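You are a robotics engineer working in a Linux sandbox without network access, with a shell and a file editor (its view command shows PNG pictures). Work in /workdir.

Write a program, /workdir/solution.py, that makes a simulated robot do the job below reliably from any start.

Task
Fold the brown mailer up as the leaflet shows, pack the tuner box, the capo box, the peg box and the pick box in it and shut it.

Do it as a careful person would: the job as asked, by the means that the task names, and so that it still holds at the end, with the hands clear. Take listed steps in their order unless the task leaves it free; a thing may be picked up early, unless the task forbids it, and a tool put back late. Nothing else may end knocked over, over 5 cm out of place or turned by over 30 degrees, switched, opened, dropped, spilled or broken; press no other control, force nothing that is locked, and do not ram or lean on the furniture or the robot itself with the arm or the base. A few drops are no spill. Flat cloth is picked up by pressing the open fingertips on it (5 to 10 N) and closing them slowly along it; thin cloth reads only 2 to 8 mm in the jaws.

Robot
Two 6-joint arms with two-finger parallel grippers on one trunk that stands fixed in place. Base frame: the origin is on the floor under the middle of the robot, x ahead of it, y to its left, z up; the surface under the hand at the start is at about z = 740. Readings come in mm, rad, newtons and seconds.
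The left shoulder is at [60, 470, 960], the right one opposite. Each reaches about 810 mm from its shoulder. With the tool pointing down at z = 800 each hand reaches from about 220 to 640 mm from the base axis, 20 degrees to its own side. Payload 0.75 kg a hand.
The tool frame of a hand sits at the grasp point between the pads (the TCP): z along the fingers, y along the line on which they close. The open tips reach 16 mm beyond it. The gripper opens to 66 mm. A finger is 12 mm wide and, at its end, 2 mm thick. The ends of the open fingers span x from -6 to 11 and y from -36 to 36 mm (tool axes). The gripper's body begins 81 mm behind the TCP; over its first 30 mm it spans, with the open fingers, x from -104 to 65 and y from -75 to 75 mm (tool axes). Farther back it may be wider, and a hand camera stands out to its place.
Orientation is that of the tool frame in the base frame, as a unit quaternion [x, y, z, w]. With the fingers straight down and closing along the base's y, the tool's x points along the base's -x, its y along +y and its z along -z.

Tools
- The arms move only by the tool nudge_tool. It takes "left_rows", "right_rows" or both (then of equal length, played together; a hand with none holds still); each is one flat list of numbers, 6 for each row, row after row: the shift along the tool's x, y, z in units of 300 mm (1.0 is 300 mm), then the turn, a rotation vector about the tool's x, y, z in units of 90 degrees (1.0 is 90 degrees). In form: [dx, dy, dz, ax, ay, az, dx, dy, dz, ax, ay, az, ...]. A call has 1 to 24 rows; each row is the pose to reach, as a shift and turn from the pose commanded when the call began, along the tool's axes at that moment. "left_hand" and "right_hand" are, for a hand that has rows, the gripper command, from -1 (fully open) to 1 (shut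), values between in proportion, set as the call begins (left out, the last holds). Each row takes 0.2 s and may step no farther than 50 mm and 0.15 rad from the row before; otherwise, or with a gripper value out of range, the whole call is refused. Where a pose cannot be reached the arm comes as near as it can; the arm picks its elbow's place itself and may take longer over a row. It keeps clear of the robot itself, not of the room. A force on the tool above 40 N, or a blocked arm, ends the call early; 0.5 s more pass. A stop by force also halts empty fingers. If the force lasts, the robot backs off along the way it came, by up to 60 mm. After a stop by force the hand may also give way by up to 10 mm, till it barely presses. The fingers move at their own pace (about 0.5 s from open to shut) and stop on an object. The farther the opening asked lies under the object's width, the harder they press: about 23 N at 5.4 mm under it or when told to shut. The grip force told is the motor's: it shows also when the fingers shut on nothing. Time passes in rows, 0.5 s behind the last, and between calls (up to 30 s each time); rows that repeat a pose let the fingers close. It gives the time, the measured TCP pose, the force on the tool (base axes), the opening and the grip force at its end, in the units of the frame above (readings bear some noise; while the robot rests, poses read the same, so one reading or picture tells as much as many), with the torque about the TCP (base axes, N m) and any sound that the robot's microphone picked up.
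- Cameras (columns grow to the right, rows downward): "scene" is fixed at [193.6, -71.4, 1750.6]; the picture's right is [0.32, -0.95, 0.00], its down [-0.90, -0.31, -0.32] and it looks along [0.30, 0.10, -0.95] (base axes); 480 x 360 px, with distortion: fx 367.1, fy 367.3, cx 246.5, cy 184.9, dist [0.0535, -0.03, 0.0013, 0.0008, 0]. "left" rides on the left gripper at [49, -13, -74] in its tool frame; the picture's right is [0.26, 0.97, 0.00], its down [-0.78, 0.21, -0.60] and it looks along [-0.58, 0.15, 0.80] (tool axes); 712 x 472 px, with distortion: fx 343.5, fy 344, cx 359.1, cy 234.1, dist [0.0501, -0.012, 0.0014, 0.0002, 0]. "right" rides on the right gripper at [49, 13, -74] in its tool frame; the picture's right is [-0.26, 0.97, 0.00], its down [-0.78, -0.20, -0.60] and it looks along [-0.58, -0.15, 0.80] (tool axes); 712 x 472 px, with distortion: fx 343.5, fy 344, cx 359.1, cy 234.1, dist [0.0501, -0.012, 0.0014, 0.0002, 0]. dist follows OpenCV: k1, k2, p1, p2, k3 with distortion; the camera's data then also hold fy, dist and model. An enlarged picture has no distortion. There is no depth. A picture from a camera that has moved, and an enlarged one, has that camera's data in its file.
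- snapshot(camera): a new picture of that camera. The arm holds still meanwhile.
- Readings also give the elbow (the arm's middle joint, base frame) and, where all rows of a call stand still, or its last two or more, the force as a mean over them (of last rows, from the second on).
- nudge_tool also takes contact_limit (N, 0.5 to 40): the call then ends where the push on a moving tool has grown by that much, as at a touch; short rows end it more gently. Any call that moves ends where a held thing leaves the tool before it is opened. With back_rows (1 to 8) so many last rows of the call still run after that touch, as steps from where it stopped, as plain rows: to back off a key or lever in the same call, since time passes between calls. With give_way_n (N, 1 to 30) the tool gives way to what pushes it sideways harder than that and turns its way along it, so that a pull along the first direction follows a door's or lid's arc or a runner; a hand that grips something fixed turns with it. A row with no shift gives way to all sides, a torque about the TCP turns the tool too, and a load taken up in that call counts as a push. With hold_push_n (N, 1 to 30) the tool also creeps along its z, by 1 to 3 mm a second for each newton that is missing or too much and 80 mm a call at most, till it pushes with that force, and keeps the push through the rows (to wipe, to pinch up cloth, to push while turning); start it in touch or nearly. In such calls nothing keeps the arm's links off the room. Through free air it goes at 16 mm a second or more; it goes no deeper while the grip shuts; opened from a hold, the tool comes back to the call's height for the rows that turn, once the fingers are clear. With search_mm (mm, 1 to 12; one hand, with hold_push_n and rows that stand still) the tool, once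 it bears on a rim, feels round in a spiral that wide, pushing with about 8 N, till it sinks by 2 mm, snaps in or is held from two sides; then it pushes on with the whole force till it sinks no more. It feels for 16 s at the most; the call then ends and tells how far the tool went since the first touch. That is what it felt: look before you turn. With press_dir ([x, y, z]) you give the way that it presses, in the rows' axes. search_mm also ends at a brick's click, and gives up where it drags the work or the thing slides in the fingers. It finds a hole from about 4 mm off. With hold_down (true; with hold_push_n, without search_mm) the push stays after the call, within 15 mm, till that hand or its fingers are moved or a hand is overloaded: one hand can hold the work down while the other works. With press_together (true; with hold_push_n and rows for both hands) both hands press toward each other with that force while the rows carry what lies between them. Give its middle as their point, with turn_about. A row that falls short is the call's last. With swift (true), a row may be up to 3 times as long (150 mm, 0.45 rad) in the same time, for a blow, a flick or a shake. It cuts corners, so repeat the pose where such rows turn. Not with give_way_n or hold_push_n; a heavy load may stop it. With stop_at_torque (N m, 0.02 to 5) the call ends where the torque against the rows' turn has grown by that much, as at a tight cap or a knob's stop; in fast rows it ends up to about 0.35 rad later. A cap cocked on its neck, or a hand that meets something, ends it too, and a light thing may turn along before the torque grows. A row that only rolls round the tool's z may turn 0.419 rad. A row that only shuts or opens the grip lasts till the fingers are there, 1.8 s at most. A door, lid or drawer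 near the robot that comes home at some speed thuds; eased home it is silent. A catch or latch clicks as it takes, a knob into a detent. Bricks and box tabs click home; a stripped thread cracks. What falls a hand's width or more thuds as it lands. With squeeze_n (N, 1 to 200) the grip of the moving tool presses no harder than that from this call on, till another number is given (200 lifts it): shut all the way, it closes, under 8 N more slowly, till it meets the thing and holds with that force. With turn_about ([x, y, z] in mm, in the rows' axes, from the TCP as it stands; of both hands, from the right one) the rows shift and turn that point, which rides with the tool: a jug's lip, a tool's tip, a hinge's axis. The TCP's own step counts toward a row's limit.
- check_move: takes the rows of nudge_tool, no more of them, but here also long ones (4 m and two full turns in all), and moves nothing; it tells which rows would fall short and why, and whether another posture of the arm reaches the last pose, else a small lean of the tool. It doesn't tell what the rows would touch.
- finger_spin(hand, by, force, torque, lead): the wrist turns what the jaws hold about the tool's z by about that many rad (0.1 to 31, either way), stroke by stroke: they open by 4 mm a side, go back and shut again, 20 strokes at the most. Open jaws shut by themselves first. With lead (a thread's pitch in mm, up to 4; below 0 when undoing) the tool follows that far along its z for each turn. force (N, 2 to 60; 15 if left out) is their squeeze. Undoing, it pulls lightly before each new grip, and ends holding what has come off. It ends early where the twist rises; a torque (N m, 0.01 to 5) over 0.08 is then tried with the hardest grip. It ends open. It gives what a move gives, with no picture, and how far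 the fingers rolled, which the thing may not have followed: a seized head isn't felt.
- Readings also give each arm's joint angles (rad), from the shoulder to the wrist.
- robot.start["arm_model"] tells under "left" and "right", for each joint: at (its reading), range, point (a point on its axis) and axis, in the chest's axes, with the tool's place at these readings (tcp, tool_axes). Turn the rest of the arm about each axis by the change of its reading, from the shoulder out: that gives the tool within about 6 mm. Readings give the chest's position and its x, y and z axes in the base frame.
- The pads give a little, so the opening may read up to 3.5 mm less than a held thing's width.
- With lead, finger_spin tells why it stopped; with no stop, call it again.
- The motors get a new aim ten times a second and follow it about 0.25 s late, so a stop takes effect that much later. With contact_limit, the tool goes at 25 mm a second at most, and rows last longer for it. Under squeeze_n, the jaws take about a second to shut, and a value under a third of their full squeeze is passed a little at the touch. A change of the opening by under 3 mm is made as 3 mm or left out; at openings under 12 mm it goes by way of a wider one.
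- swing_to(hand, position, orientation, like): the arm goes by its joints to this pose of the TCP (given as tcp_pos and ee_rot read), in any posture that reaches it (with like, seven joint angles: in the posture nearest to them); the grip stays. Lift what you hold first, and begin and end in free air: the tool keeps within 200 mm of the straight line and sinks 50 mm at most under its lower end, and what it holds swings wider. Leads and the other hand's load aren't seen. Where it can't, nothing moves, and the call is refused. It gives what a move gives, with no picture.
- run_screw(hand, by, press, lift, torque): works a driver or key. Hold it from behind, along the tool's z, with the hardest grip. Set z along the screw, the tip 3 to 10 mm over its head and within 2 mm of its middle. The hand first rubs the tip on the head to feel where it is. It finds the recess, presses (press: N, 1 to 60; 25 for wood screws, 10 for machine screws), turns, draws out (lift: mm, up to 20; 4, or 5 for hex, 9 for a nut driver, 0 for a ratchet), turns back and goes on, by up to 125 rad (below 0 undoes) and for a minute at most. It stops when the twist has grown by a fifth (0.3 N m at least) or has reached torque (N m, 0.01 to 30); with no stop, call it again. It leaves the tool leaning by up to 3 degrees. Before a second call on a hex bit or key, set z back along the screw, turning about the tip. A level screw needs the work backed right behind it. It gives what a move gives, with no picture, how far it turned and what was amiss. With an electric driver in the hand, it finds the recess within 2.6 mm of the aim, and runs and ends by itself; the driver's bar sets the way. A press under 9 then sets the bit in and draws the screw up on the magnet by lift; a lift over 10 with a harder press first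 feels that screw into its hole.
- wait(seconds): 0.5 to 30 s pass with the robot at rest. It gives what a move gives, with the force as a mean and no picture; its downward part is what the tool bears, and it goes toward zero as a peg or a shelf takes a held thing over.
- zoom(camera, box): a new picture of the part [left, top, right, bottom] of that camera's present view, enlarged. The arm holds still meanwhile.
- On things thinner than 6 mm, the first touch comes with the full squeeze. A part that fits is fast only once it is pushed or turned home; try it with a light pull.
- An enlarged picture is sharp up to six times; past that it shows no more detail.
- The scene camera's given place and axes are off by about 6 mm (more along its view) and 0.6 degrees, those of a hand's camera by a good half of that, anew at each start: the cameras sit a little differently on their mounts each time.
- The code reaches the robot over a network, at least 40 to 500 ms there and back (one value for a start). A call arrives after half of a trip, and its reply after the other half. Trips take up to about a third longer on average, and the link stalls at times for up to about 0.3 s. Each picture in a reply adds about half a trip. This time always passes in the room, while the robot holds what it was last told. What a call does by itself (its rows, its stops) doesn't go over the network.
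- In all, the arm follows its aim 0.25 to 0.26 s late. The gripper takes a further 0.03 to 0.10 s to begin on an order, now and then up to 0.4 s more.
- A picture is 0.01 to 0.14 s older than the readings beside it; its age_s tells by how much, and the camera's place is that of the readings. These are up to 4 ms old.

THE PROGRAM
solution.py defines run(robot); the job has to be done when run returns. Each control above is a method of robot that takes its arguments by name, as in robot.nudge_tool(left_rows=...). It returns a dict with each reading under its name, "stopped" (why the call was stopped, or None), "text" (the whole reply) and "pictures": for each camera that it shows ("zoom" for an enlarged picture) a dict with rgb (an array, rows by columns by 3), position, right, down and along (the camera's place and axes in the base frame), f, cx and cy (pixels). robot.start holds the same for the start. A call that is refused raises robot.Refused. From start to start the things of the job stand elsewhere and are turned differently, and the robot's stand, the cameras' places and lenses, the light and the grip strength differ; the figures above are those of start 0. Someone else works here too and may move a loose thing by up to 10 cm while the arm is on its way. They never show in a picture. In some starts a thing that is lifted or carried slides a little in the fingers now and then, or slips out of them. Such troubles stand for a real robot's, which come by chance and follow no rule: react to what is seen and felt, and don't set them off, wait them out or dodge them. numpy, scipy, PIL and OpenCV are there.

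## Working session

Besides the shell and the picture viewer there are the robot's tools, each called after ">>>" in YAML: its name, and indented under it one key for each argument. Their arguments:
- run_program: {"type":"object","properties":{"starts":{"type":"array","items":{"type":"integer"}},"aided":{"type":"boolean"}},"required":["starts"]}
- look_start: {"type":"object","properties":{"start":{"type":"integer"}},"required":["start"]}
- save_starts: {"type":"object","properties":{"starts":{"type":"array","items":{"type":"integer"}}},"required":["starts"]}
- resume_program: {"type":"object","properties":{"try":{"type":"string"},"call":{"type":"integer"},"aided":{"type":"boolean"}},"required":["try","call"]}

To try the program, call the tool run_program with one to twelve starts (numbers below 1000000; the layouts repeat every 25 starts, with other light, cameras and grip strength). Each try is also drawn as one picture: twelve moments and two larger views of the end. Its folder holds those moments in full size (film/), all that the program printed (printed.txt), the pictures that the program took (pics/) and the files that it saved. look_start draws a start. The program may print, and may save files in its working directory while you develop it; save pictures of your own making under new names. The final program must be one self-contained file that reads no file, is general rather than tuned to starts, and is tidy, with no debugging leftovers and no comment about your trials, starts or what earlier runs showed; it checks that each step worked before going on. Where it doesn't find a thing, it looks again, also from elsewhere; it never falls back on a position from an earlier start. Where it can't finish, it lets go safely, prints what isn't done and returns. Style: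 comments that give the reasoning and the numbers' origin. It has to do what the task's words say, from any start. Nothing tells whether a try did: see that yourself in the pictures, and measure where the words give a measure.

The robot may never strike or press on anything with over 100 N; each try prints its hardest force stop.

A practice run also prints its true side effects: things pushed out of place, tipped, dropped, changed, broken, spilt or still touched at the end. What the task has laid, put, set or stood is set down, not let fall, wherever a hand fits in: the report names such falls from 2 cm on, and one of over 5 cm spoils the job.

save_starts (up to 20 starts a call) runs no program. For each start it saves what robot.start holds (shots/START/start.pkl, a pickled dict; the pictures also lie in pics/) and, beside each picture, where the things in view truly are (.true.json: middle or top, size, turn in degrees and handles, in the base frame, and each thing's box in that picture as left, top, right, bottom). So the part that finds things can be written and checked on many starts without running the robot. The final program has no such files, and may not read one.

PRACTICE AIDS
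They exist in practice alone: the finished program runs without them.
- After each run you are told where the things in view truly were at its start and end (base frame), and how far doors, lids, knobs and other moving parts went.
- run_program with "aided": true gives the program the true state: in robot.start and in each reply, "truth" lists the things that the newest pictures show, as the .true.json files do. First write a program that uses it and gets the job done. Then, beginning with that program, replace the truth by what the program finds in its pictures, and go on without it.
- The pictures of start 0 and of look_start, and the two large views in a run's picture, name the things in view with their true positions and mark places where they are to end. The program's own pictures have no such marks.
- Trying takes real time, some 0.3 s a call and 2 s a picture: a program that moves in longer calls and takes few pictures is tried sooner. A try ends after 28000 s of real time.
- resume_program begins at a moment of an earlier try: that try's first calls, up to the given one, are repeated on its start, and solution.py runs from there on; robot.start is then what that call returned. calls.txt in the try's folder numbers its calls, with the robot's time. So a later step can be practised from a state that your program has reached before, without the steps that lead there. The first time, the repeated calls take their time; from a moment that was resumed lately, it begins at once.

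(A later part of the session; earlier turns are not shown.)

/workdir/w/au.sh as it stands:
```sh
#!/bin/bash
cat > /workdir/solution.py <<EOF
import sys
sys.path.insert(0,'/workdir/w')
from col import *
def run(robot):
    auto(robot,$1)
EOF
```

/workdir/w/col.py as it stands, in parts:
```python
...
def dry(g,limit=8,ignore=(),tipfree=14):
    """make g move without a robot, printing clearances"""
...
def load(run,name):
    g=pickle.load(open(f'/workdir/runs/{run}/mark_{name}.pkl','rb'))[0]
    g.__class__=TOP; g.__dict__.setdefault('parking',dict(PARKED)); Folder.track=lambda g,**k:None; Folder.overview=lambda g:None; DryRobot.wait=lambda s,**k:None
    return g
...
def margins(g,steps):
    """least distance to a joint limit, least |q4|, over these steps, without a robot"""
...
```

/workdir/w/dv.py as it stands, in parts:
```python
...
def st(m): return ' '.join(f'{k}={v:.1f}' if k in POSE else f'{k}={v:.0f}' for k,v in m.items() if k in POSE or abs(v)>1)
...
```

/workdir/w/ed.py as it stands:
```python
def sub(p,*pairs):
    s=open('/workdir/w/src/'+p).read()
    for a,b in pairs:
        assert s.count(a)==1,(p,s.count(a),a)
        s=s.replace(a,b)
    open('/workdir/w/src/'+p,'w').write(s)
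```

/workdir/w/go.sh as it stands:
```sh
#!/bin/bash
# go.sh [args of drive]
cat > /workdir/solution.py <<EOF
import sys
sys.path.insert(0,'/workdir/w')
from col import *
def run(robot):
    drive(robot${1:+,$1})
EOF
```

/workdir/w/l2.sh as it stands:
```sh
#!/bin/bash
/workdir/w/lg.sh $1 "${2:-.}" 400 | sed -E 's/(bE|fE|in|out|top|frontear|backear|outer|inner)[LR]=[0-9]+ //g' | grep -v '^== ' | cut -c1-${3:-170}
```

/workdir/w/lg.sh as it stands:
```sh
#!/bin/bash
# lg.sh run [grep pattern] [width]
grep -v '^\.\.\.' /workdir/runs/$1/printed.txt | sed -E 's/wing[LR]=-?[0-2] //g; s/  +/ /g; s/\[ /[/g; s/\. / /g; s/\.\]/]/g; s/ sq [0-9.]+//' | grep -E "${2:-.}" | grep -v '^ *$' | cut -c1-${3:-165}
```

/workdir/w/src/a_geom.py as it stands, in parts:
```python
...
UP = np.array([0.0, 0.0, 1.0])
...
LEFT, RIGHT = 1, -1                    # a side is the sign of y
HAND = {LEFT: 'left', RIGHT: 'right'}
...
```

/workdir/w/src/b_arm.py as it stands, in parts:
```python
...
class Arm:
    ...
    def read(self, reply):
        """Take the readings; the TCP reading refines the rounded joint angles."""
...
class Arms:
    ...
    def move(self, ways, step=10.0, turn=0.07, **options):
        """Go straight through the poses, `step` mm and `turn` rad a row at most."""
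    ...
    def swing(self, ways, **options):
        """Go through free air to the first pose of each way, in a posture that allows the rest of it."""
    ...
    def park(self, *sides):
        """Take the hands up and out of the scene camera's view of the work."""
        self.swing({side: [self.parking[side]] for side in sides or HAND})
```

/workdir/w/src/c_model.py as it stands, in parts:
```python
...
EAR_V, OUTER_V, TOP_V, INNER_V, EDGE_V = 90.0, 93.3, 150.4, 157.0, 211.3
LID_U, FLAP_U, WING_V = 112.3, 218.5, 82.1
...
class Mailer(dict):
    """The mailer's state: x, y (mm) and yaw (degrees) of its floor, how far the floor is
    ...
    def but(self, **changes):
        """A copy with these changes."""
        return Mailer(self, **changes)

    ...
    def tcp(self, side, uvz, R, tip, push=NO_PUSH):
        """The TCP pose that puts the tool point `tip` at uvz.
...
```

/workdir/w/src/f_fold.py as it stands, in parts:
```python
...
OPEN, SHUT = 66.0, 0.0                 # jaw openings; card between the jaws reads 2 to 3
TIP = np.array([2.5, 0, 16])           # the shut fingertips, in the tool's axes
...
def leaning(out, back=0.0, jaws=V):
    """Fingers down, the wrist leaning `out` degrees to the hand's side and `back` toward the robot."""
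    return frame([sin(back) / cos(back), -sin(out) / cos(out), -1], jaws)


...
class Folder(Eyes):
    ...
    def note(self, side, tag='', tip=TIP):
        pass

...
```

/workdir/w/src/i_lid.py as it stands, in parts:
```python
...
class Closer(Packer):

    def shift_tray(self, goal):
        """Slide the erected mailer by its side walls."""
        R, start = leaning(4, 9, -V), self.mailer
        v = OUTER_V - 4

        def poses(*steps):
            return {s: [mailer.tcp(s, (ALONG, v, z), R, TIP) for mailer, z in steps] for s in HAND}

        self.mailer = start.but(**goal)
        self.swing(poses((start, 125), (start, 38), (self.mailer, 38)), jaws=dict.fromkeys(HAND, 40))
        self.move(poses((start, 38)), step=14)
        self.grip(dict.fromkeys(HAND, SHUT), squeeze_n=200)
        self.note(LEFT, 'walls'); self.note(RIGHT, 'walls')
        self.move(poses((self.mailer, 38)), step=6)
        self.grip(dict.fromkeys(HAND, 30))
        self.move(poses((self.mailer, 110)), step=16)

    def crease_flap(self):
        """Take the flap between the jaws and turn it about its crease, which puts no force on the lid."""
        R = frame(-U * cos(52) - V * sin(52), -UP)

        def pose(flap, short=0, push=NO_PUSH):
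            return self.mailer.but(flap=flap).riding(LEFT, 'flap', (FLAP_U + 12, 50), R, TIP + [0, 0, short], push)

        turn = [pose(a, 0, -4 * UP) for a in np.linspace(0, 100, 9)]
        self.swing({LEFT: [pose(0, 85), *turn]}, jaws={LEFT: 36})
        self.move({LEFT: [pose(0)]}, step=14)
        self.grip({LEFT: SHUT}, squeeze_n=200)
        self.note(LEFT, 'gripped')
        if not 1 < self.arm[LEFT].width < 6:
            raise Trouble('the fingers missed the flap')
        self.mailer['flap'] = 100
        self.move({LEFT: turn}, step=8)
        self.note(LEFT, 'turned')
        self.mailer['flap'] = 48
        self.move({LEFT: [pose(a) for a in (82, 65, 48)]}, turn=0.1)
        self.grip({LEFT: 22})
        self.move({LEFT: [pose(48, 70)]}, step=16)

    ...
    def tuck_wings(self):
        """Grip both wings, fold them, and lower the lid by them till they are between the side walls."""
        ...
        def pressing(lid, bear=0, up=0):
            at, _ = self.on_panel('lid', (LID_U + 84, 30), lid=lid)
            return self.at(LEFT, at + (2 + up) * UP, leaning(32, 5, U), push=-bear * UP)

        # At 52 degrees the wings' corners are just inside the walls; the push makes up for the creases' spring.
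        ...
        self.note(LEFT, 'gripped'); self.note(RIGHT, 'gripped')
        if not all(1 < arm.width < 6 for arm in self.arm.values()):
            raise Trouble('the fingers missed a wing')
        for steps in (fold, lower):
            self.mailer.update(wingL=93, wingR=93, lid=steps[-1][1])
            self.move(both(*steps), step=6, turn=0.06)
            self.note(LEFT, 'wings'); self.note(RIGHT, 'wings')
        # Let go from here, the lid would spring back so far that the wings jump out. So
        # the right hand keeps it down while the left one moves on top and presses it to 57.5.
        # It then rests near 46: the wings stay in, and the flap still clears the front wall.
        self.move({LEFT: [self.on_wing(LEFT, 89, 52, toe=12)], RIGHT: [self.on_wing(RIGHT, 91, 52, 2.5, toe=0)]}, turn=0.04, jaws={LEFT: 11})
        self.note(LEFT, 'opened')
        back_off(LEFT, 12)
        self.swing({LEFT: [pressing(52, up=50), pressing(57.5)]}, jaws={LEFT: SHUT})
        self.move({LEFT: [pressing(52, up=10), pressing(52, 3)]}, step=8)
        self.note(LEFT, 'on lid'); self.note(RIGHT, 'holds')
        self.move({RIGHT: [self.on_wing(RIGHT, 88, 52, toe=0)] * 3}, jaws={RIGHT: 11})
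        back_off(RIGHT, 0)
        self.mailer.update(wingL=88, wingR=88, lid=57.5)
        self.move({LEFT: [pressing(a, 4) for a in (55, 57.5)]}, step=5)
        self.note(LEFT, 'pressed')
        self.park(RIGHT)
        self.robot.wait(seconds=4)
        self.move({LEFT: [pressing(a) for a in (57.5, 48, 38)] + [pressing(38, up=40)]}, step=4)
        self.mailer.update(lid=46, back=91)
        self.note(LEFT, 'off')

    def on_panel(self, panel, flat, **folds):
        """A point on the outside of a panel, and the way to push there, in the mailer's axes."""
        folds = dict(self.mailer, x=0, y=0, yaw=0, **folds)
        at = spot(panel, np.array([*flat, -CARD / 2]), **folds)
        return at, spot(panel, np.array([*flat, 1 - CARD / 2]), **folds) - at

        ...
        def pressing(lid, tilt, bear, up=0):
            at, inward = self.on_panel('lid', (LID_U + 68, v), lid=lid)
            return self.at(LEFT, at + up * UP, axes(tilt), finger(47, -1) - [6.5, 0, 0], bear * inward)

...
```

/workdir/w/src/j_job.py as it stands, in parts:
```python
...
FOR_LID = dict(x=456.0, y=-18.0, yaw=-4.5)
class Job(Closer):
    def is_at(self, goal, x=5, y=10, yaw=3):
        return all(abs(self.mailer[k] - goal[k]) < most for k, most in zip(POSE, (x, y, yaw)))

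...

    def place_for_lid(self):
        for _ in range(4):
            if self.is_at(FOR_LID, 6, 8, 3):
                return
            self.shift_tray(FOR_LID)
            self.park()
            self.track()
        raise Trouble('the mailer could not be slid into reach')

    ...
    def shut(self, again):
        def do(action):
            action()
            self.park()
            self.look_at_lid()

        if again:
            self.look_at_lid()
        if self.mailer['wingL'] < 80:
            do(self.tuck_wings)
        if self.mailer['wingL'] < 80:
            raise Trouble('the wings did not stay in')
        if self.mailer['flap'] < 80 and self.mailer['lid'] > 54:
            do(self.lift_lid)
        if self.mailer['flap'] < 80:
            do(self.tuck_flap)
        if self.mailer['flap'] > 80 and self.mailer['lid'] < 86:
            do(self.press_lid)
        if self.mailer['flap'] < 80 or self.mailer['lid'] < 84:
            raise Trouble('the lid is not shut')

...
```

View /workdir/w/a.png

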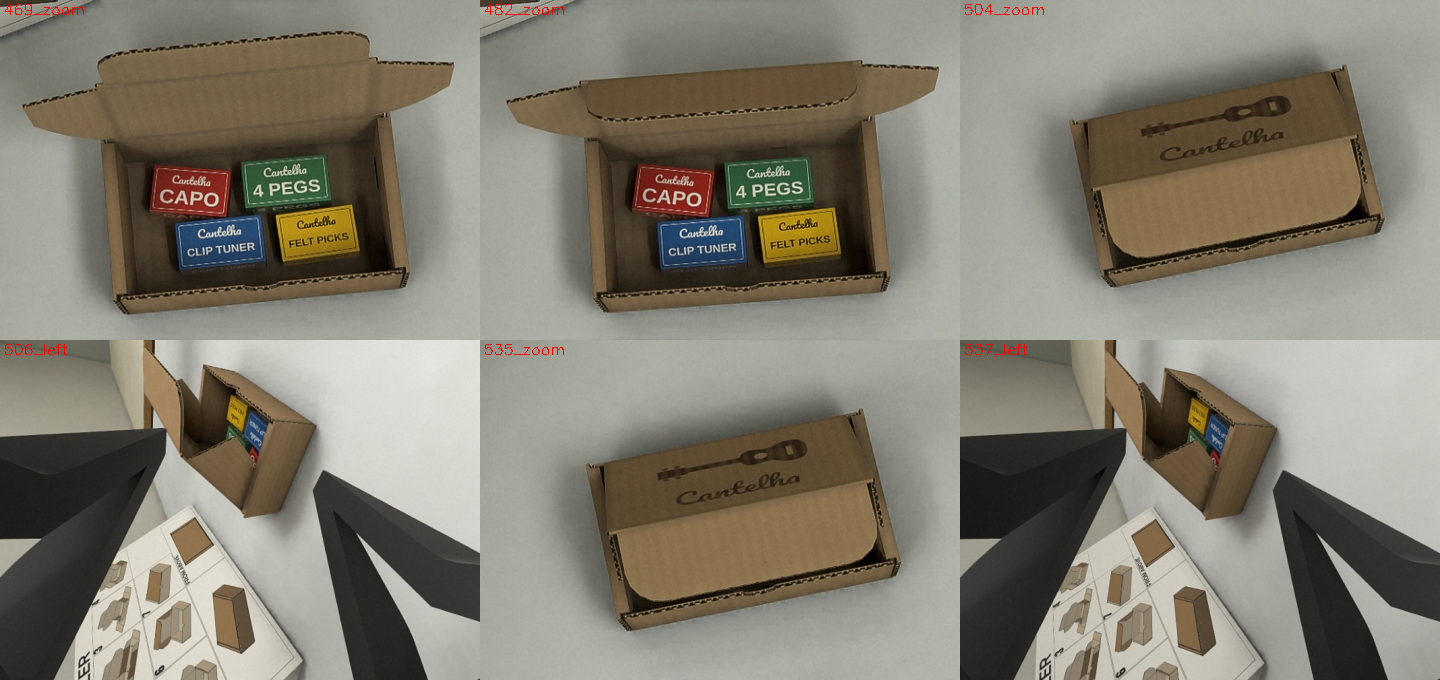

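```bash
cd /workdir/w; ./go.sh
```

```text
(no output)
```

>>> run_program:
  starts: [28,30,33]
  aided: true

```text
start 28: the program ran to its end; ended at 1380 s after 494 calls; force stops 0; side effects: none; picture: runs/088_start28/film.png
truly, at the start (base frame, mm): brown mailer middle [337.0, -20.0, 741.0], turned -103.0 degrees; tuner box middle [488.0, 322.0, 750.0], turned -114.0 degrees; brown mailer inside top [341.0, -21.0, 743.0], turned -103.0 degrees; capo box middle [504.0, 158.0, 749.0], turned -70.0 degrees; peg box middle [606.0, -334.0, 750.0], turned -95.0 degrees; pick box middle [427.0, -270.0, 749.0], turned -104.0 degrees; brown mailer left outer wall middle [364.0, 99.0, 741.0], turned to -0.0 degrees (shut 90.0, open 0.0); brown mailer left wall top middle [371.0, 130.0, 741.0], turned to 0.0 degrees (shut 90.0, open 0.0); brown mailer left front ear middle [282.0, 110.0, 741.0], turned to -0.0 degrees (shut 90.0, open 0.0); brown mailer left inner wall middle [378.0, 161.0, 741.0], turned to 0.0 degrees (shut 90.0, open 0.0); brown mailer right back ear middle [393.0, -150.0, 741.0], turned to 0.0 degrees (shut 90.0, open 0.0); brown mailer right inner wall middle [297.0, -201.0, 741.0], turned to 0.0 degrees (shut 90.0, open 0.0); brown mailer right wall top middle [304.0, -170.0, 741.0], turned to 0.0 degrees (shut 90.0, open 0.0); brown mailer right lid wing middle [478.0, -157.0, 741.0], turned to 0.0 degrees (shut 90.0, open 0.0); brown mailer right outer wall middle [311.0, -139.0, 741.0], turned to -0.0 degrees (shut 90.0, open 0.0); brown mailer left back ear middle [443.0, 73.0, 741.0], turned to 0.0 degrees (shut 90.0, open 0.0)
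truly, at the end (base frame, mm): brown mailer middle [439.0, -22.0, 741.0], turned -89.0 degrees; tuner box middle [421.0, 2.0, 753.0], turned -89.0 degrees; brown mailer inside top [443.0, -22.0, 743.0], turned -89.0 degrees; capo box middle [463.0, 20.0, 752.0], turned -99.0 degrees; peg box middle [462.0, -46.0, 753.0], turned -89.0 degrees; pick box middle [427.0, -65.0, 752.0], turned -85.0 degrees; brown mailer right lid wing middle [441.0, -105.0, 824.0], turned to 87.2 degrees (shut 90.0, open 0.0); brown mailer right wall top middle [440.0, -112.0, 798.0], turned to 93.3 degrees (shut 90.0, open 0.0); brown mailer right front ear middle [409.0, -112.0, 769.0], turned to 89.5 degrees (shut 90.0, open 0.0); brown mailer right outer wall middle [440.0, -115.0, 770.0], turned to 89.5 degrees (shut 90.0, open 0.0); brown mailer right inner wall middle [440.0, -108.0, 770.0], turned to 86.0 degrees (shut 90.0, open 0.0); brown mailer left lid wing middle [439.0, 61.0, 824.0], turned to 87.1 degrees (shut 90.0, open 0.0); brown mailer tuck flap middle [393.0, -22.0, 876.0], turned to 46.9 degrees (shut 90.0, open 0.0); brown mailer left wall top middle [437.0, 69.0, 798.0], turned to 92.9 degrees (shut 90.0, open 0.0); brown mailer right back ear middle [471.0, -111.0, 768.0], turned to 89.5 degrees (shut 90.0, open 0.0); brown mailer left outer wall middle [437.0, 72.0, 770.0], turned to 89.5 degrees (shut 90.0, open 0.0)
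truly, parts that move: brown mailer left outer wall turns from 90 (shut) to 0 (open) degrees: -0 at the start, -0.2 to 90.4 on the way, 89.5 at the end; brown mailer left wall top turns from 90 (shut) to 0 (open) degrees: 0 at the start, -0.9 to 95 on the way, 92.9 at the end; brown mailer left front ear turns from 90 (shut) to 0 (open) degrees: -0 at the start, -34.9 to 150.3 on the way, 89.5 at the end; brown mailer left inner wall turns from 90 (shut) to 0 (open) degrees: 0 at the start, -0.1 to 107.6 on the way, 86.4 at the end; brown mailer right back ear turns from 90 (shut) to 0 (open) degrees: 0 at the start, -23.7 to 144.7 on the way, 89.5 at the end; brown mailer right inner wall turns from 90 (shut) to 0 (open) degrees: 0 at the start, 0 to 108.1 on the way, 86 at the end; brown mailer right wall top turns from 90 (shut) to 0 (open) degrees: 0 at the start, -1.2 to 98.3 on the way, 93.3 at the end; brown mailer right lid wing turns from 90 (shut) to 0 (open) degrees: 0 at the start, -3.9 to 91.3 on the way, 87.2 at the end
7', 'tuck_flap:145', 'swing:311']
Trouble: the left hand cannot work at [400. -72. 962.]
488 TRACK/4 x=440.3 yaw=1.1 y=-19.0 front=89 back=91 frontearR=90 backearR=90 frontearL=90 backearL=90 outerL=90 topL=90 innerL=90 outerR=90 topR=90 innerR=90 flap=48 lid=43 wingL=88 wingR=88 agree 0.37/0 0.70/20456 | TRUE bER=90 flap=47 fEL=90 fER=90 inR=86 outR=90 topL=93 topR=93 wingL=87 wingR=87 @439,-22,1
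XX 488 ['shut:140', 'do:127', 'tuck_flap:145', 'swing:311']
Trouble: the left hand cannot work at [401. -72. 962.]



                                                                                                                                                                                                                                                                                                                                                                                                                                                                                                                                                                                                                                                                                                                                                                                                                                                                                                                                                                                                                                                                                                                                                                                                                                                                                                                                                                                                                                                                                                                                                            
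get_ready@45 make_room@85 make_end_walls@164 make_ears@208 make_left@276 make_right@343 fill@408 make_flap@434 [shut@458: the left hand cannot work at [400. -72. 962.]] [shut@468: the left hand cannot work at [401. -72. 962.]] [shut@478: the left hand cannot work at [400. -72. 962.]] [shut@488: the left hand cannot work at [401. -72. 962.]] GAVE UP shut
back=91 bEL=90 bER=90 flap=47 front=90 fEL=90 fER=90 inL=86 inR=86 lid=42 outL=90 outR=90 topL=93 topR=93 wingL=87 wingR=87

start 30: the program ran to its end; ended at 1319 s after 493 calls; force stops 0; side effects: none; picture: runs/088_start30/film.png
truly, at the start (base frame, mm): brown mailer middle [339.0, 17.0, 741.0], turned -106.0 degrees; tuner box middle [325.0, 284.0, 750.0], turned -77.0 degrees; brown mailer inside top [342.0, 16.0, 743.0], turned -106.0 degrees; capo box middle [405.0, 312.0, 749.0], turned -125.0 degrees; peg box middle [497.0, -269.0, 750.0], turned -112.0 degrees; pick box middle [374.0, -226.0, 749.0], turned -68.0 degrees; brown mailer right outer wall middle [304.0, -100.0, 741.0], turned to -0.0 degrees (shut 90.0, open 0.0); brown mailer right back ear middle [385.0, -116.0, 741.0], turned to 0.0 degrees (shut 90.0, open 0.0); brown mailer right wall top middle [295.0, -131.0, 741.0], turned to 0.0 degrees (shut 90.0, open 0.0); brown mailer right inner wall middle [286.0, -161.0, 741.0], turned to 0.0 degrees (shut 90.0, open 0.0); brown mailer right front ear middle [227.0, -69.0, 741.0], turned to -0.0 degrees (shut 90.0, open 0.0); brown mailer back wall middle [419.0, -7.0, 741.0], turned to -0.0 degrees (shut 90.0, open 0.0); brown mailer right lid wing middle [470.0, -129.0, 741.0], turned to 0.0 degrees (shut 90.0, open 0.0); brown mailer front wall middle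 [258.0, 41.0, 741.0], turned to 0.0 degrees (shut 90.0, open 0.0); brown mailer lid middle [498.0, -30.0, 741.0], turned to -0.0 degrees (shut 90.0, open 0.0); brown mailer left inner wall middle [391.0, 195.0, 741.0], turned to 0.0 degrees (shut 90.0, open 0.0)
truly, at the end (base frame, mm): brown mailer right wall top middle [445.0, -104.0, 798.0], turned to 93.1 degrees (shut 90.0, open 0.0); brown mailer right outer wall middle [445.0, -108.0, 770.0], turned to 89.5 degrees (shut 90.0, open 0.0); brown mailer right inner wall middle [445.0, -100.0, 770.0], turned to 86.2 degrees (shut 90.0, open 0.0); brown mailer right lid wing middle [446.0, -97.0, 775.0], turned to 88.9 degrees (shut 90.0, open 0.0); brown mailer left wall top middle [462.0, 75.0, 798.0], turned to 92.3 degrees (shut 90.0, open 0.0); brown mailer left outer wall middle [462.0, 79.0, 770.0], turned to 89.5 degrees (shut 90.0, open 0.0); brown mailer left inner wall middle [461.0, 72.0, 770.0], turned to 87.0 degrees (shut 90.0, open 0.0); brown mailer left lid wing middle [462.0, 68.0, 775.0], turned to 88.9 degrees (shut 90.0, open 0.0)
truly, parts that move: brown mailer right outer wall turns from 90 (shut) to 0 (open) degrees: -0 at the start, -0.1 to 90.4 on the way, 89.5 at the end; brown mailer right back ear turns from 90 (shut) to 0 (open) degrees: 0 at the start, -24.6 to 146.5 on the way, 89.5 at the end; brown mailer right wall top turns from 90 (shut) to 0 (open) degrees: 0 at the start, -2.5 to 98.6 on the way, 93.1 at the end; brown mailer right inner wall turns from 90 (shut) to 0 (open) degrees: 0 at the start, -0.1 to 98.6 on the way, 86.2 at the end; brown mailer right front ear turns from 90 (shut) to 0 (open) degrees: -0 at the start, -41.9 to 148.2 on the way, 89.5 at the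 end; brown mailer back wall turns from 90 (shut) to 0 (open) degrees: -0 at the start, -0.1 to 146.6 on the way, 91 at the end; brown mailer right lid wing turns from 90 (shut) to 0 (open) degrees: 0 at the start, -4.8 to 91.5 on the way, 88.9 at the end; brown mailer front wall turns from 90 (shut) to 0 (open) degrees: 0 at the start, 0 to 150.1 on the way, 89.2 at the end
9 inR=86 lid=92 outR=90 topL=92 topR=93 wingL=89 wingR=89 @453,-14,-5
487 off l tip [-35.9 -59.8 122.3] lag [-0.9 -0.2  3.7] F [ 12. -13.   0.] w 45.8 sq 0.1 back=91 flap=88 front=89 inR=86 lid=92 outR=90 topL=92 topR=93 wingL=89 wingR=89 @453,-14,-5
493 TRACK/4 x=451.4 yaw=-5.5 y=-15.2 front=89 back=91 frontearR=90 backearR=90 frontearL=90 backearL=90 outerL=90 topL=90 innerL=90 outerR=90 topR=90 innerR=90 flap=89 lid=104 wingL=88 wingR=88 agree 0.50/2834 0.78/24349 | TRUE bEL=90 fEL=90 inL=87 inR=86 outL=90 outR=90 topL=92 topR=93 wingL=89 wingR=89 @453,-14,-5
== mark shut call 493
## shut 114s bEL=90 fEL=90 inL=87 inR=86 outL=90 outR=90 topL=92 topR=93 wingL=89 wingR=89 @453,-14,-5



                                                                                                                                                                                                                                                                                                                                                                                                                                                                                                                                                                                                                                                                                                                                                                                                                                                                                                                                                                                                                                                                                                                                                                                                                                                                                                                                                                             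                                                                                                                                                                               
get_ready@45 make_room@85 make_end_walls@158 make_ears@202 make_left@276 [make_right@289: the inner wall slipped from the fingers] make_right@365 fill@430 make_flap@457 shut@493
back=91 bEL=90 bER=90 flap=88 front=89 fEL=90 fER=90 inL=87 inR=86 lid=92 outL=90 outR=90 topL=92 topR=93 wingL=89 wingR=89

start 33: the program ran to its end; ended at 1262 s after 480 calls; force stops 0; side effects: none; picture: runs/088_start33/film.png
truly, at the start (base frame, mm): brown mailer middle [331.0, 62.0, 741.0], turned -65.0 degrees; tuner box middle [469.0, 322.0, 750.0], turned -115.0 degrees; brown mailer inside top [335.0, 64.0, 743.0], turned -65.0 degrees; capo box middle [564.0, 358.0, 749.0], turned -92.0 degrees; peg box middle [683.0, -248.0, 750.0], turned -84.0 degrees; pick box middle [447.0, -199.0, 749.0], turned -71.0 degrees; brown mailer left lid wing middle [439.0, 226.0, 741.0], turned to 0.0 degrees (shut 90.0, open 0.0); brown mailer left back ear middle [357.0, 201.0, 741.0], turned to 0.0 degrees (shut 90.0, open 0.0); brown mailer right front ear middle [305.0, -76.0, 741.0], turned to -0.0 degrees (shut 90.0, open 0.0); brown mailer right wall top middle [396.0, -77.0, 741.0], turned to 0.0 degrees (shut 90.0, open 0.0); brown mailer right outer wall middle [383.0, -48.0, 741.0], turned to -0.0 degrees (shut 90.0, open 0.0); brown mailer right inner wall middle [410.0, -106.0, 741.0], turned to 0.0 degrees (shut 90.0, open 0.0); brown mailer lid middle [482.0, 133.0, 741.0], turned to -0.0 degrees (shut 90.0, open 0.0); brown mailer right back ear middle [454.0, -6.0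, 741.0], turned to 0.0 degrees (shut 90.0, open 0.0); brown mailer left wall top middle [266.0, 201.0, 741.0], turned to 0.0 degrees (shut 90.0, open 0.0); brown mailer left inner wall middle [252.0, 230.0, 741.0], turned to 0.0 degrees (shut 90.0, open 0.0)
truly, at the end (base frame, mm): brown mailer middle [460.0, -13.0, 741.0], turned -96.0 degrees; brown mailer right wall top middle [451.0, -103.0, 798.0], turned to 92.7 degrees (shut 90.0, open 0.0); brown mailer right front ear middle [419.0, -100.0, 769.0], turned to 89.5 degrees (shut 90.0, open 0.0); brown mailer right outer wall middle [450.0, -107.0, 770.0], turned to 89.5 degrees (shut 90.0, open 0.0); brown mailer right inner wall middle [451.0, -99.0, 770.0], turned to 86.6 degrees (shut 90.0, open 0.0); brown mailer right lid wing middle [452.0, -96.0, 775.0], turned to 88.9 degrees (shut 90.0, open 0.0); brown mailer left wall top middle [469.0, 76.0, 798.0], turned to 92.0 degrees (shut 90.0, open 0.0); brown mailer left outer wall middle [470.0, 80.0, 770.0], turned to 89.5 degrees (shut 90.0, open 0.0); brown mailer left inner wall middle [469.0, 72.0, 770.0], turned to 87.3 degrees (shut 90.0, open 0.0); brown mailer left lid wing middle [469.0, 68.0, 775.0], turned to 88.9 degrees (shut 90.0, open 0.0)
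truly, parts that move: brown mailer left lid wing turns from 90 (shut) to 0 (open) degrees: 0 at the start, 0 to 89.8 on the way, 88.9 at the end; brown mailer left back ear turns from 90 (shut) to 0 (open) degrees: 0 at the start, -10.6 to 145.7 on the way, 89.5 at the end; brown mailer right front ear turns from 90 (shut) to 0 (open) degrees: -0 at the start, -47 to 147.5 on the way, 89.5 at the end; brown mailer right wall top turns from 90 (shut) to 0 (open) degrees: 0 at the start, -0.8 to 98.3 on the way, 92.7 at the end; brown mailer right outer wall turns from 90 (shut) to 0 (open) degrees: -0 at the start, -0.1 to 90.4 on the way, 89.5 at the end; brown mailer right inner wall turns from 90 (shut) to 0 (open) degrees: 0 at the start, -0.1 to 103.7 on the way, 86.6 at the end; brown mailer lid turns from 90 (shut) to 0 (open) degrees: -0 at the start, -7.6 to 91.5 on the way, 91.5 at the end; brown mailer right back ear turns from 90 (shut) to 0 (open) degrees: 0 at the start, -24.5 to 147.3 on the way, 89.5 at the end
 -3.3  6.6] F [ 2. -2.  8.] w 44.4 sq 0.0 back=91 flap=88 front=89 fER=90 inR=87 lid=92 outR=90 topR=93 wingL=89 wingR=89 @460,-13,-6
474 off l tip [-34.9 -59.9 120.4] lag [-1.9 -0.   5.6] F [ 8. -9. -1.] w 44.6 sq 0.0 back=91 flap=88 front=89 fER=90 inR=87 lid=92 outR=90 topL=92 topR=93 wingR=89 @460,-13,-6
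480 TRACK/4 x=451.1 yaw=-5.7 y=-10.7 front=89 back=91 frontearR=90 backearR=90 frontearL=90 backearL=90 outerL=90 topL=90 innerL=90 outerR=90 topR=90 innerR=90 flap=89 lid=99 wingL=88 wingR=88 agree 0.73/4719 0.58/23994 | TRUE fEL=90 fER=90 inL=87 inR=87 outL=90 outR=90 topL=92 topR=93 wingL=89 wingR=89 @460,-13,-6
== mark shut call 480
## shut 112s fEL=90 fER=90 inL=87 inR=87 outL=90 outR=90 topL=92 topR=93 wingL=89 wingR=89 @460,-13,-6



                                                                                                                                                                                                                                                                                                                                                                                                                                                                                                                                                                                                                                                                                                                                                                                                                                                                                                                                                                                                                                                                                                                                                                                                                                                                                                                                                                                                                                                                                                                                                            
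get_ready@45 make_room@92 make_end_walls@171 make_ears@215 make_left@289 make_right@356 fill@421 make_flap@444 shut@480
back=91 bEL=90 bER=90 flap=88 front=89 fEL=90 fER=90 inL=87 inR=87 lid=92 outL=90 outR=90 topL=92 topR=93 wingL=89 wingR=89
```

```bash
cd /workdir/w; ./l2.sh 088_start28 '^4(3[3-9]|[45][0-9]) |!! call 4' 175; echo; ./l2.sh 088_start30 '^4(5[7-9]|[67][0-9]) |!! call 4' 175;  ./l2.sh 088_start30 '^2(7[7-9]|[89][0-9]) |^30[0-9] ' 175
```

```text
 !! call 421 left hand out of reach, approached as far as the arm can: row 1 (row 1: the arm can't take that pose from this posture; short by 24.0 mm and 0.105 rad)
434 TRACK/1 x=455.8 yaw=-6.0 y=-20.0 front=89 back=89 flap=48 lid=1 agree 0.44/1532 | TRUE flap=48 @454,-25,-6
437 gripped l tip [55.1 117 126.9] lag [1 -0.9 4.4] F [-6 3 0] w 1.7 flap=48 @454,-24,-6
437 gripped r tip [56.2 -116.3 132.6] lag [-0 0.2 -1.3] F [1 -0 1] w 1.7 flap=48 @454,-24,-6
439 wings l tip [18.5 81.4 126.4] lag [3.7 -1.1 4.7] F [2 -2 0] w 2.5 flap=48 wingL=89 wingR=90 @454,-24,-6
439 wings r tip [21.4 -80 132.1] lag [0.8 -0.3 -0.9] F [-0 -2 2] w 2.8 flap=48 wingL=89 wingR=90 @454,-24,-6
440 wings l tip [-22 81.6 72.7] lag [0.4 -1.3 5.1] F [1 -1 1] w 2.8 wingL=88 wingR=89 @455,-23,-6
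440 wings r tip [-23.4 -79.7 77.2] lag [1.8 -0.6 0.7] F [0 1 1] w 2.8 wingL=88 wingR=89 @455,-23,-6
441 opened l tip [-22.6 82.5 73.7] lag [1 0.2 4.1] F [1 -2 -6] w 10.9 flap=47 wingL=88 wingR=91 @452,-23,-5
442 off l tip [-51 154.4 108.8] lag [-1.2 -0.5 1.8] F [0 -1 -2] w 10.9 flap=47 front=90 lid=50 wingL=88 wingR=91 @451,-22,-5
444 on lid l tip [-6.1 34 110 ] lag [-1.7 -4 4.3] F [-8 6 1] w 0.0 flap=47 front=90 lid=50 wingL=88 wingR=91 @451,-22,-5
444 holds r tip [-25.9 -78.7 77.6] lag [4.2 -2.8 0.2] F [-1 -0 5] w 2.0 flap=47 front=90 lid=50 wingL=88 wingR=91 @451,-22,-5
446 off r tip [-51.9 -153.4 109.8] lag [-0.3 -0.5 0.9] F [1 4 -2] w 10.9 flap=47 front=90 lid=49 wingL=88 wingR=88 @451,-22,-5
447 pressed l tip [-10.4 36.7 99.4] lag [-2.3 -6.7 8.6] F [8 -5 2] w 0.0 back=91 flap=47 lid=51 wingL=88 wingR=88 @440,-22,1
450 off l tip [6.9 29.7 162.3] lag [0.3 0.3 6 ] F [11 -7 0] w 0.0 back=91 flap=47 front=90 lid=42 wingL=87 wingR=87 @439,-22,1
458 TRACK/6 x=440.2 yaw=1.2 y=-18.9 front=89 back=91 flap=48 lid=43 wingL=88 wingR=88 agree 0.39/0 0.69/20237 | TRUE flap=47 wingL=87 wingR=87 @439,-22,1

 !! call 451 left hand out of reach, approached as far as the arm can: row 7 (row 7: the arm can't take that pose from this posture; short by 30.0 mm and 0.105 rad)
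457 TRACK/3 x=455.3 yaw=-5.9 y=-16.5 front=89 back=89 flap=48 lid=2 agree 0.46/4427 | TRUE flap=47 @457,-18,-6
460 gripped l tip [54.4 114.9 135.4] lag [0.9 1.2 -4.1] F [-3 1 0] w 1.8 flap=47 lid=1 @457,-17,-6
460 gripped r tip [54.2 -113.6 133.5] lag [1.1 -2.5 -2.3] F [2 1 -0] w 1.8 flap=47 lid=1 @457,-17,-6
462 wings l tip [21.2 79.4 133.8] lag [0.2 1 -3.1] F [-3 3 4] w 2.8 flap=47 lid=2 wingL=90 wingR=90 @457,-17,-6
462 wings r tip [22 -80.5 132.5] lag [-0.6 0.2 -1.7] F [-1 -2 4] w 2.8 flap=47 lid=2 wingL=90 wingR=90 @457,-17,-6
463 wings l tip [-22.7 80.5 76.5] lag [1.1 -0.1 1.3] F [-0 -1 2] w 2.5 wingL=90 wingR=90 @459,-17,-7
463 wings r tip [-22 -79.6 77.5] lag [0.4 -0.7 0.3] F [-1 1 2] w 2.9 wingL=90 wingR=90 @459,-17,-7
464 opened l tip [-21.5 82.4 74.9] lag [-0.2 0.3 2.9] F [2 -2 -3] w 10.6 wingL=88 wingR=92 @456,-15,-4
465 off l tip [-53.3 153.2 109.4] lag [1 0.7 1.3] F [-2 1 -0] w 10.6 flap=41 front=90 lid=53 wingL=88 wingR=92 @454,-14,-4
467 on lid l tip [-9.9 32.8 108.1] lag [2 -2.8 6.2] F [-3 3 0] w 0.0 flap=41 lid=53 wingL=88 wingR=91 @455,-15,-5
467 holds r tip [-23.9 -78.9 76.8] lag [2.2 -2.6 1 ] F [1 3 2] w 1.8 flap=41 lid=53 wingL=88 wingR=91 @455,-15,-5
469 off r tip [-52.2 -154.2 109.2] lag [-0.1 0.4 1.5] F [-0 -2 -3] w 10.8 flap=41 lid=52 wingL=88 wingR=88 @454,-16,-5
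470 pressed l tip [-9.7 35.2 102.4] lag [-3 -5.2 5.5] F [7 -4 2] w 0.0 flap=41 lid=56 wingL=88 wingR=88 @454,-16,-5
473 off l tip [8.4 29.4 162.8] lag [-1.3 0.6 5.5] F [11 -8 0] w 0.0 back=91 flap=41 lid=45 wingL=88 wingR=88 @453,-16,-5
479 TRACK/4 x=451.4 yaw=-5.1 y=-16.5 front=89 back=91 flap=45 lid=45 wingL=88 wingR=88 agree 0.37/3039 0.68/23947 | TRUE flap=41 wingL=88 wingR=88 @453,-16,-5
282 down r tip [-3.3 -183.7 4.8] lag [0.3 -0.9 -2.5] F [1 2 10] w 64.0 back=88 front=88 @389,28,0
283 at edge r tip [-2.3 -182.3 4.6] lag [-0.7 4.7 0.3] F [-6 -11 2] w 57.2 back=88 front=88 @389,28,0
284 pressed r tip [-2.5 -182.7 4.1] lag [-0.5 0.4 -2.4] F [-1 -6 19] w 56.4 back=88 front=88 @389,29,0
285 pinched r tip [-2.1 -184.5 3.6] lag [-0.9 2.2 -1.9] F [-2 -5 21] w 52.1 back=88 front=88 @389,29,0
286 up r tip [-1.1 -180.6 16.7] lag [-1.9 4 -1 ] F [-2 -12 24] w 51.7 back=88 front=88 @389,29,0
287 level r tip [-1.4 -187.4 3.9] lag [-1.6 3.7 -2.3] F [1 -0 22] w 61.0 back=88 front=88 topR=-1 @389,29,0
288 pinched r tip [-1.3 -188.8 3.8] lag [-1.7 5 -2.2] F [-1 -4 23] w 58.4 back=88 front=88 topR=-2 @389,29,0
289 up r tip [-1.7 -177.6 14.4] lag [-1.3 -1.8 2.8] F [4 -3 17] w 42.4 back=88 front=88 topR=-2 @389,29,0
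298 TRACK/1 x=387.4 yaw=-0.2 y=29.6 front=89 back=89 agree 0.53/79 | TRUE topR=-1 @389,28,0
304 down r tip [-1.6 -183.9 4.8] lag [-1.4 -0.7 -2.6] F [-1 0 7] w 63.2 back=88 front=88 topR=-1 @389,28,0
305 at edge r tip [-0.4 -181.9 4.5] lag [-2.6 4.3 0.5] F [1 -3 4] w 58.6 back=88 front=88 topR=-1 @389,28,0
306 pressed r tip [-1.1 -181.9 3.9] lag [-1.9 0.7 -2.2] F [-2 -6 20] w 57.8 back=88 front=88 topR=-1 @389,28,0
307 pinched r tip [-0.7 -184.2 3.7] lag [-2.3 3 -2 ] F [-1 -5 25] w 53.4 back=88 front=88 @389,29,0
308 up r tip [-0.2 -180.4 16.7] lag [-2.8 4.4 -0.7] F [-3 -16 25] w 52.4 back=88 front=88 @389,29,0
309 level r tip [-1.7 -186 3.9] lag [-1.3 3.2 -2.3] F [3 2 24] w 60.5 back=88 front=88 @389,29,0
```

```bash
cd /workdir/w; python - <<'EOF'
from ed import sub
s=open('src/i_lid.py').read()
a=s.index("    def shift_tray"); b=s.index("    def crease_flap")
s=s[:a]+'''    def shift_tray(self, goal):
        """Slide the erected mailer between the fingertips of both hands, which works however the lid stands."""
        R, start = leaning(50, 0, -V), self.mailer

        def poses(*steps):
            return {s: [mailer.tcp(s, (0, OUTER_V + 3 + gap, 24 + gap), R, TIP, -clamp * V) for mailer, gap, clamp in steps] for s in HAND}

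        self.mailer = end = start.but(**goal)
        self.swing(poses((start, 45, 0), (start, 0, 0), (end, 0, 0), (end, 45, 0)), jaws=dict.fromkeys(HAND, SHUT))
        self.move(poses((start, 8, 0), (start, 0, 0), (start, 0, 4)))
        self.note(LEFT, 'walls'); self.note(RIGHT, 'walls')
        self.move(poses((end, 0, 4)), step=6)
        self.note(LEFT, 'shifted'); self.note(RIGHT, 'shifted')
        self.move(poses((end, 0, 0), (end, 8, 0), (end, 45, 0)))

'''+s[b:]
open('src/i_lid.py','w').write(s)
sub('i_lid.py',
("""            at, _ = self.on_panel('lid', (LID_U + 84, 30), lid=lid)
            return self.at(LEFT, at + (2 + up) * UP, leaning(32, 5, U), push=-bear * UP)
""","""            \"\"\"On the flap by its crease: it lies level, where the sloping lid would slide away with the mailer.\"\"\"
            at, _ = self.on_panel('flap', (FLAP_U + 10, 12), lid=lid, flap=45)
            return self.at(LEFT, at + (3 + up) * UP, leaning(25, -5, U), push=-bear * UP)
"""),
("pressing(52, up=50), pressing(57.5)]}","pressing(52, up=40), pressing(57)]}"),
("[pressing(52, up=10), pressing(52, 3)]","[pressing(52, up=10), pressing(52, 1.5)]"),
("wingR=88, lid=57.5)","wingR=88, lid=57)"),
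("[pressing(a, 4) for a in (55, 57.5)]","[pressing(a, 2.5) for a in (55, 57)]"),
("[pressing(a) for a in (57.5, 48, 38)] + [pressing(38, up=40)]","[pressing(a) for a in (57, 48, 40)] + [pressing(40, up=35)]"),
("presses it to 57.5.","presses it to 57."))
sub('j_job.py',
("""    def place_for_lid(self):
        for _ in range(4):
            if self.is_at(FOR_LID, 6, 8, 3):
""","""    def place_for_lid(self, x=6):
        for _ in range(4):
            if self.is_at(FOR_LID, x, 8, 3):
"""),
("""        if self.mailer['wingL'] < 80:
            do(self.tuck_wings)
""","""        if self.mailer['wingL'] < 80:
            self.place_for_lid()
            do(self.tuck_wings)
"""),
("""        if self.mailer['flap'] < 80:
            do(self.tuck_flap)
""","""        if self.mailer['flap'] < 80:
            self.place_for_lid(x=12)
            do(self.tuck_flap)
"""))
EOF
cat > t2.py <<'EOF'
from col import *
g=load('088_start28','fill'); print(st(g.mailer)); g.sh=lambda:g.shift_tray(FOR_LID); m=Mailer(g.mailer)
print(margins(g,['sh','park','crease_flap','park','tuck_wings','park','tuck_flap']))
g=dry(load('088_start28','fill'),limit=14,tipfree=8); g.shift_tray(FOR_LID); g.park()
g.mailer.update(lid=27,wingL=50,wingR=50,flap=45); g.shift_tray(FOR_LID); g.park()
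g.mailer.update(lid=0,wingL=0,wingR=0,flap=45); g.shut_width=2; g.ignore={'wingL','wingR','deck'}; g.tuck_wings()
EOF
python t2.py; ./au.sh "'088_*','fill'"
```

```text
x=391.4 yaw=-0.7 y=2.9 front=89 back=89 frontearR=90 backearR=90 frontearL=90 backearL=90 outerL=90 topL=90 innerL=90 outerR=90 topR=90 innerR=90
sh:L0.36(q5)w0.71 R0.50(q1)w0.70 | park: | crease_flap:L0.43(q1)w0.49 | park: | tuck_wings:L0.18(q5)w0.56 R0.31(q5)w0.55 | park: | tuck_flap:R0.10(q1)w1.18 L0.20(q1)w0.41
shift_tray:18 n=30    
shift_tray:19 n=9 Rf-/outerR:-7@8 Rf-/frontearR:-6@8 Rf-/front:-6@8 Rf+/outerR:-5@8 Rf-/innerR:-4@8 Rf+/front:-4@8   
shift_tray:21 n=13 Rf-/outerR:-6@0 Rf-/front:-5@0 Rf-/frontearR:-5@0 Rf-/innerR:-4@0 Rf+/frontearR:-4@0 Rf+/outerR:-4@0   
shift_tray:23 n=9 Lf+/outerL:6@0 Rf-/outerR:7@0 Lf+/frontearL:11@0 Lf+/backearL:11@0 Rf-/backearR:11@0 Rf-/frontearR:11@0   
<module>:4 n=30    
shift_tray:18 n=30    
shift_tray:19 n=9 Lf+/outerL:6@8 Rf-/outerR:7@8 Lf+/wingL:8@8 Rf-/wingR:8@8 Lf+/frontearL:11@8 Lf+/backearL:11@8   
shift_tray:21 n=1 Lf+/outerL:6@0 Rf-/outerR:7@0 Lf+/wingL:8@0 Rf-/wingR:8@0 Lf+/frontearL:11@0 Lf+/backearL:11@0   
shift_tray:23 n=9 Lf+/outerL:6@0 Rf-/outerR:7@0 Lf+/wingL:8@0 Rf-/wingR:8@0 Lf+/frontearL:11@0 Lf+/backearL:11@0   
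<module>:5 n=30    
tuck_wings:76 n=16    
tuck_wings:77 n=4    q2=0.53
tuck_wings:78 n=3    q2=0.53
tuck_wings:84 n=31 Rf+/flap:5@30 Lf-/flap:5@30   q2=0.53
tuck_wings:84 n=21 Rf+/flap:-13@14 Lf-/flap:-13@14 Rf+/lid:-7@10 Lf-/lid:-7@10 Lf+/lid:-1@8 Rf-/lid:-1@8   
tuck_wings:89 n=4 Rf+/flap:4@3 Lf-/flap:5@0 Rf-/outerR:5@0 Lf+/outerL:5@0 Lf+/topL:5@0 Rf-/topR:6@0   
back_off:64 n=9 Rf+/flap:4@0 Rf-/outerR:6@0 Rf-/topR:6@0 Rf-/front:6@0 Rf-/innerR:6@0 Rf+/front:6@0   
tuck_wings:92 n=19 Lf+/flap:-14@4 Lf-/flap:-13@6 Lf+/lid:-7@8 Lbar/Rbar:-5@6 Lbar/flap:-2@6 Lcam/flap:-1@8  q4=0.04 
tuck_wings:93 n=6 Rf+/flap:4@0 Rf-/outerR:6@0 Rf-/topR:6@0 Rf-/front:6@0 Rf-/innerR:6@0 Rf+/front:6@0   
tuck_wings:95 n=3 Rf+/flap:5@0 Rf+/front:6@0 Rf-/outerR:6@0 Rf-/front:6@0 Rf-/innerR:6@0 Rf-/topR:6@0   
back_off:64 n=10 Rf+/flap:7@0 Rf+/front:10@0 Rf-/outerR:11@0 Rf-/front:11@0 Rf+/innerR:11@0 Rf-/innerR:11@0   
tuck_wings:98 n=3 Lf+/lid:10@2 Lf-/lid:10@2 Lf+/flap:11@2 Lf-/flap:11@2   
tuck_wings:100 n=21 Lf+/lid:10@0 Lf-/lid:10@0 Lf+/flap:11@0 Lf-/flap:11@0   
tuck_wings:102 n=19 Lf+/lid:10@0 Lf-/lid:10@0 Lf+/flap:11@0 Lf-/flap:11@0   
```

```bash
cd /workdir/w; python - <<'EOF'
from ed import sub
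sub('i_lid.py',
("""        self.mailer = end = start.but(**goal)
""",""),
("R, start = leaning(50, 0, -V), self.mailer\n","R, start, end = leaning(50, 0, -V), self.mailer, self.mailer.but(**goal)\n"),
("""        self.move(poses((end, 0, 4)), step=6)
""","""        self.mailer = end
        self.move(poses((end, 0, 4)), step=6)
"""))
EOF
cat > t2.py <<'EOF'
from col import *
for r in ('088_start28','084_start0','084_start14'):
  g=dry(load(r,'make_flap'),limit=20,tipfree=8,ignore=('wingL','wingR','deck','outerR','topR','innerR','front','frontearR')); g.mailer.update(FOR_LID); g.shut_width=2; g.tuck_wings()
EOF
python t2.py | grep -E ':9[0-9] '
```

```text
tuck_wings:92 n=23 Rf+/flap:2@0 Rf-/flap:11@0 Lbar/Rdummy:16@10 Lf-/Rdummy:19@12  q4=0.08 
tuck_wings:93 n=6 Rf+/flap:2@0 Rf-/flap:11@0 Lf+/lid:12@5 Lf-/lid:12@5 Lf+/flap:13@5 Lf-/flap:13@5   
tuck_wings:95 n=3 Rf+/flap:3@0 Lf+/lid:12@0 Lf-/lid:12@0 Lf+/flap:13@0 Lf-/flap:13@0 Rf-/flap:14@2   
tuck_wings:98 n=3 Lf+/lid:10@2 Lf-/lid:10@2 Lf+/flap:11@2 Lf-/flap:11@2   
tuck_wings:92 n=32 Rf+/flap:2@0 Rf-/flap:11@0   
tuck_wings:93 n=6 Rf+/flap:2@0 Rf-/flap:11@0 Lf+/lid:12@5 Lf-/lid:12@5 Lf+/flap:13@5 Lf-/flap:13@5   
tuck_wings:95 n=3 Rf+/flap:3@2 Lf+/lid:12@0 Lf-/lid:12@0 Lf+/flap:13@0 Lf-/flap:13@0 Rf-/flap:14@0   
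tuck_wings:98 n=3 Lf+/lid:10@2 Lf-/lid:10@2 Lf+/flap:11@2 Lf-/flap:11@2   
tuck_wings:92 n=23 Rf+/flap:2@0 Rf-/flap:11@0 Lbar/Rdummy:16@10 Lf-/Rdummy:19@12  q4=0.07 
tuck_wings:93 n=6 Rf+/flap:2@0 Rf-/flap:11@0 Lf+/lid:12@5 Lf-/lid:12@5 Lf+/flap:13@5 Lf-/flap:13@5   
tuck_wings:95 n=3 Rf+/flap:3@2 Lf+/lid:12@0 Lf-/lid:12@0 Lf+/flap:13@0 Lf-/flap:13@0 Rf-/flap:14@2   
tuck_wings:98 n=3 Lf+/lid:10@2 Lf-/lid:10@2 Lf+/flap:11@2 Lf-/flap:11@2   
```

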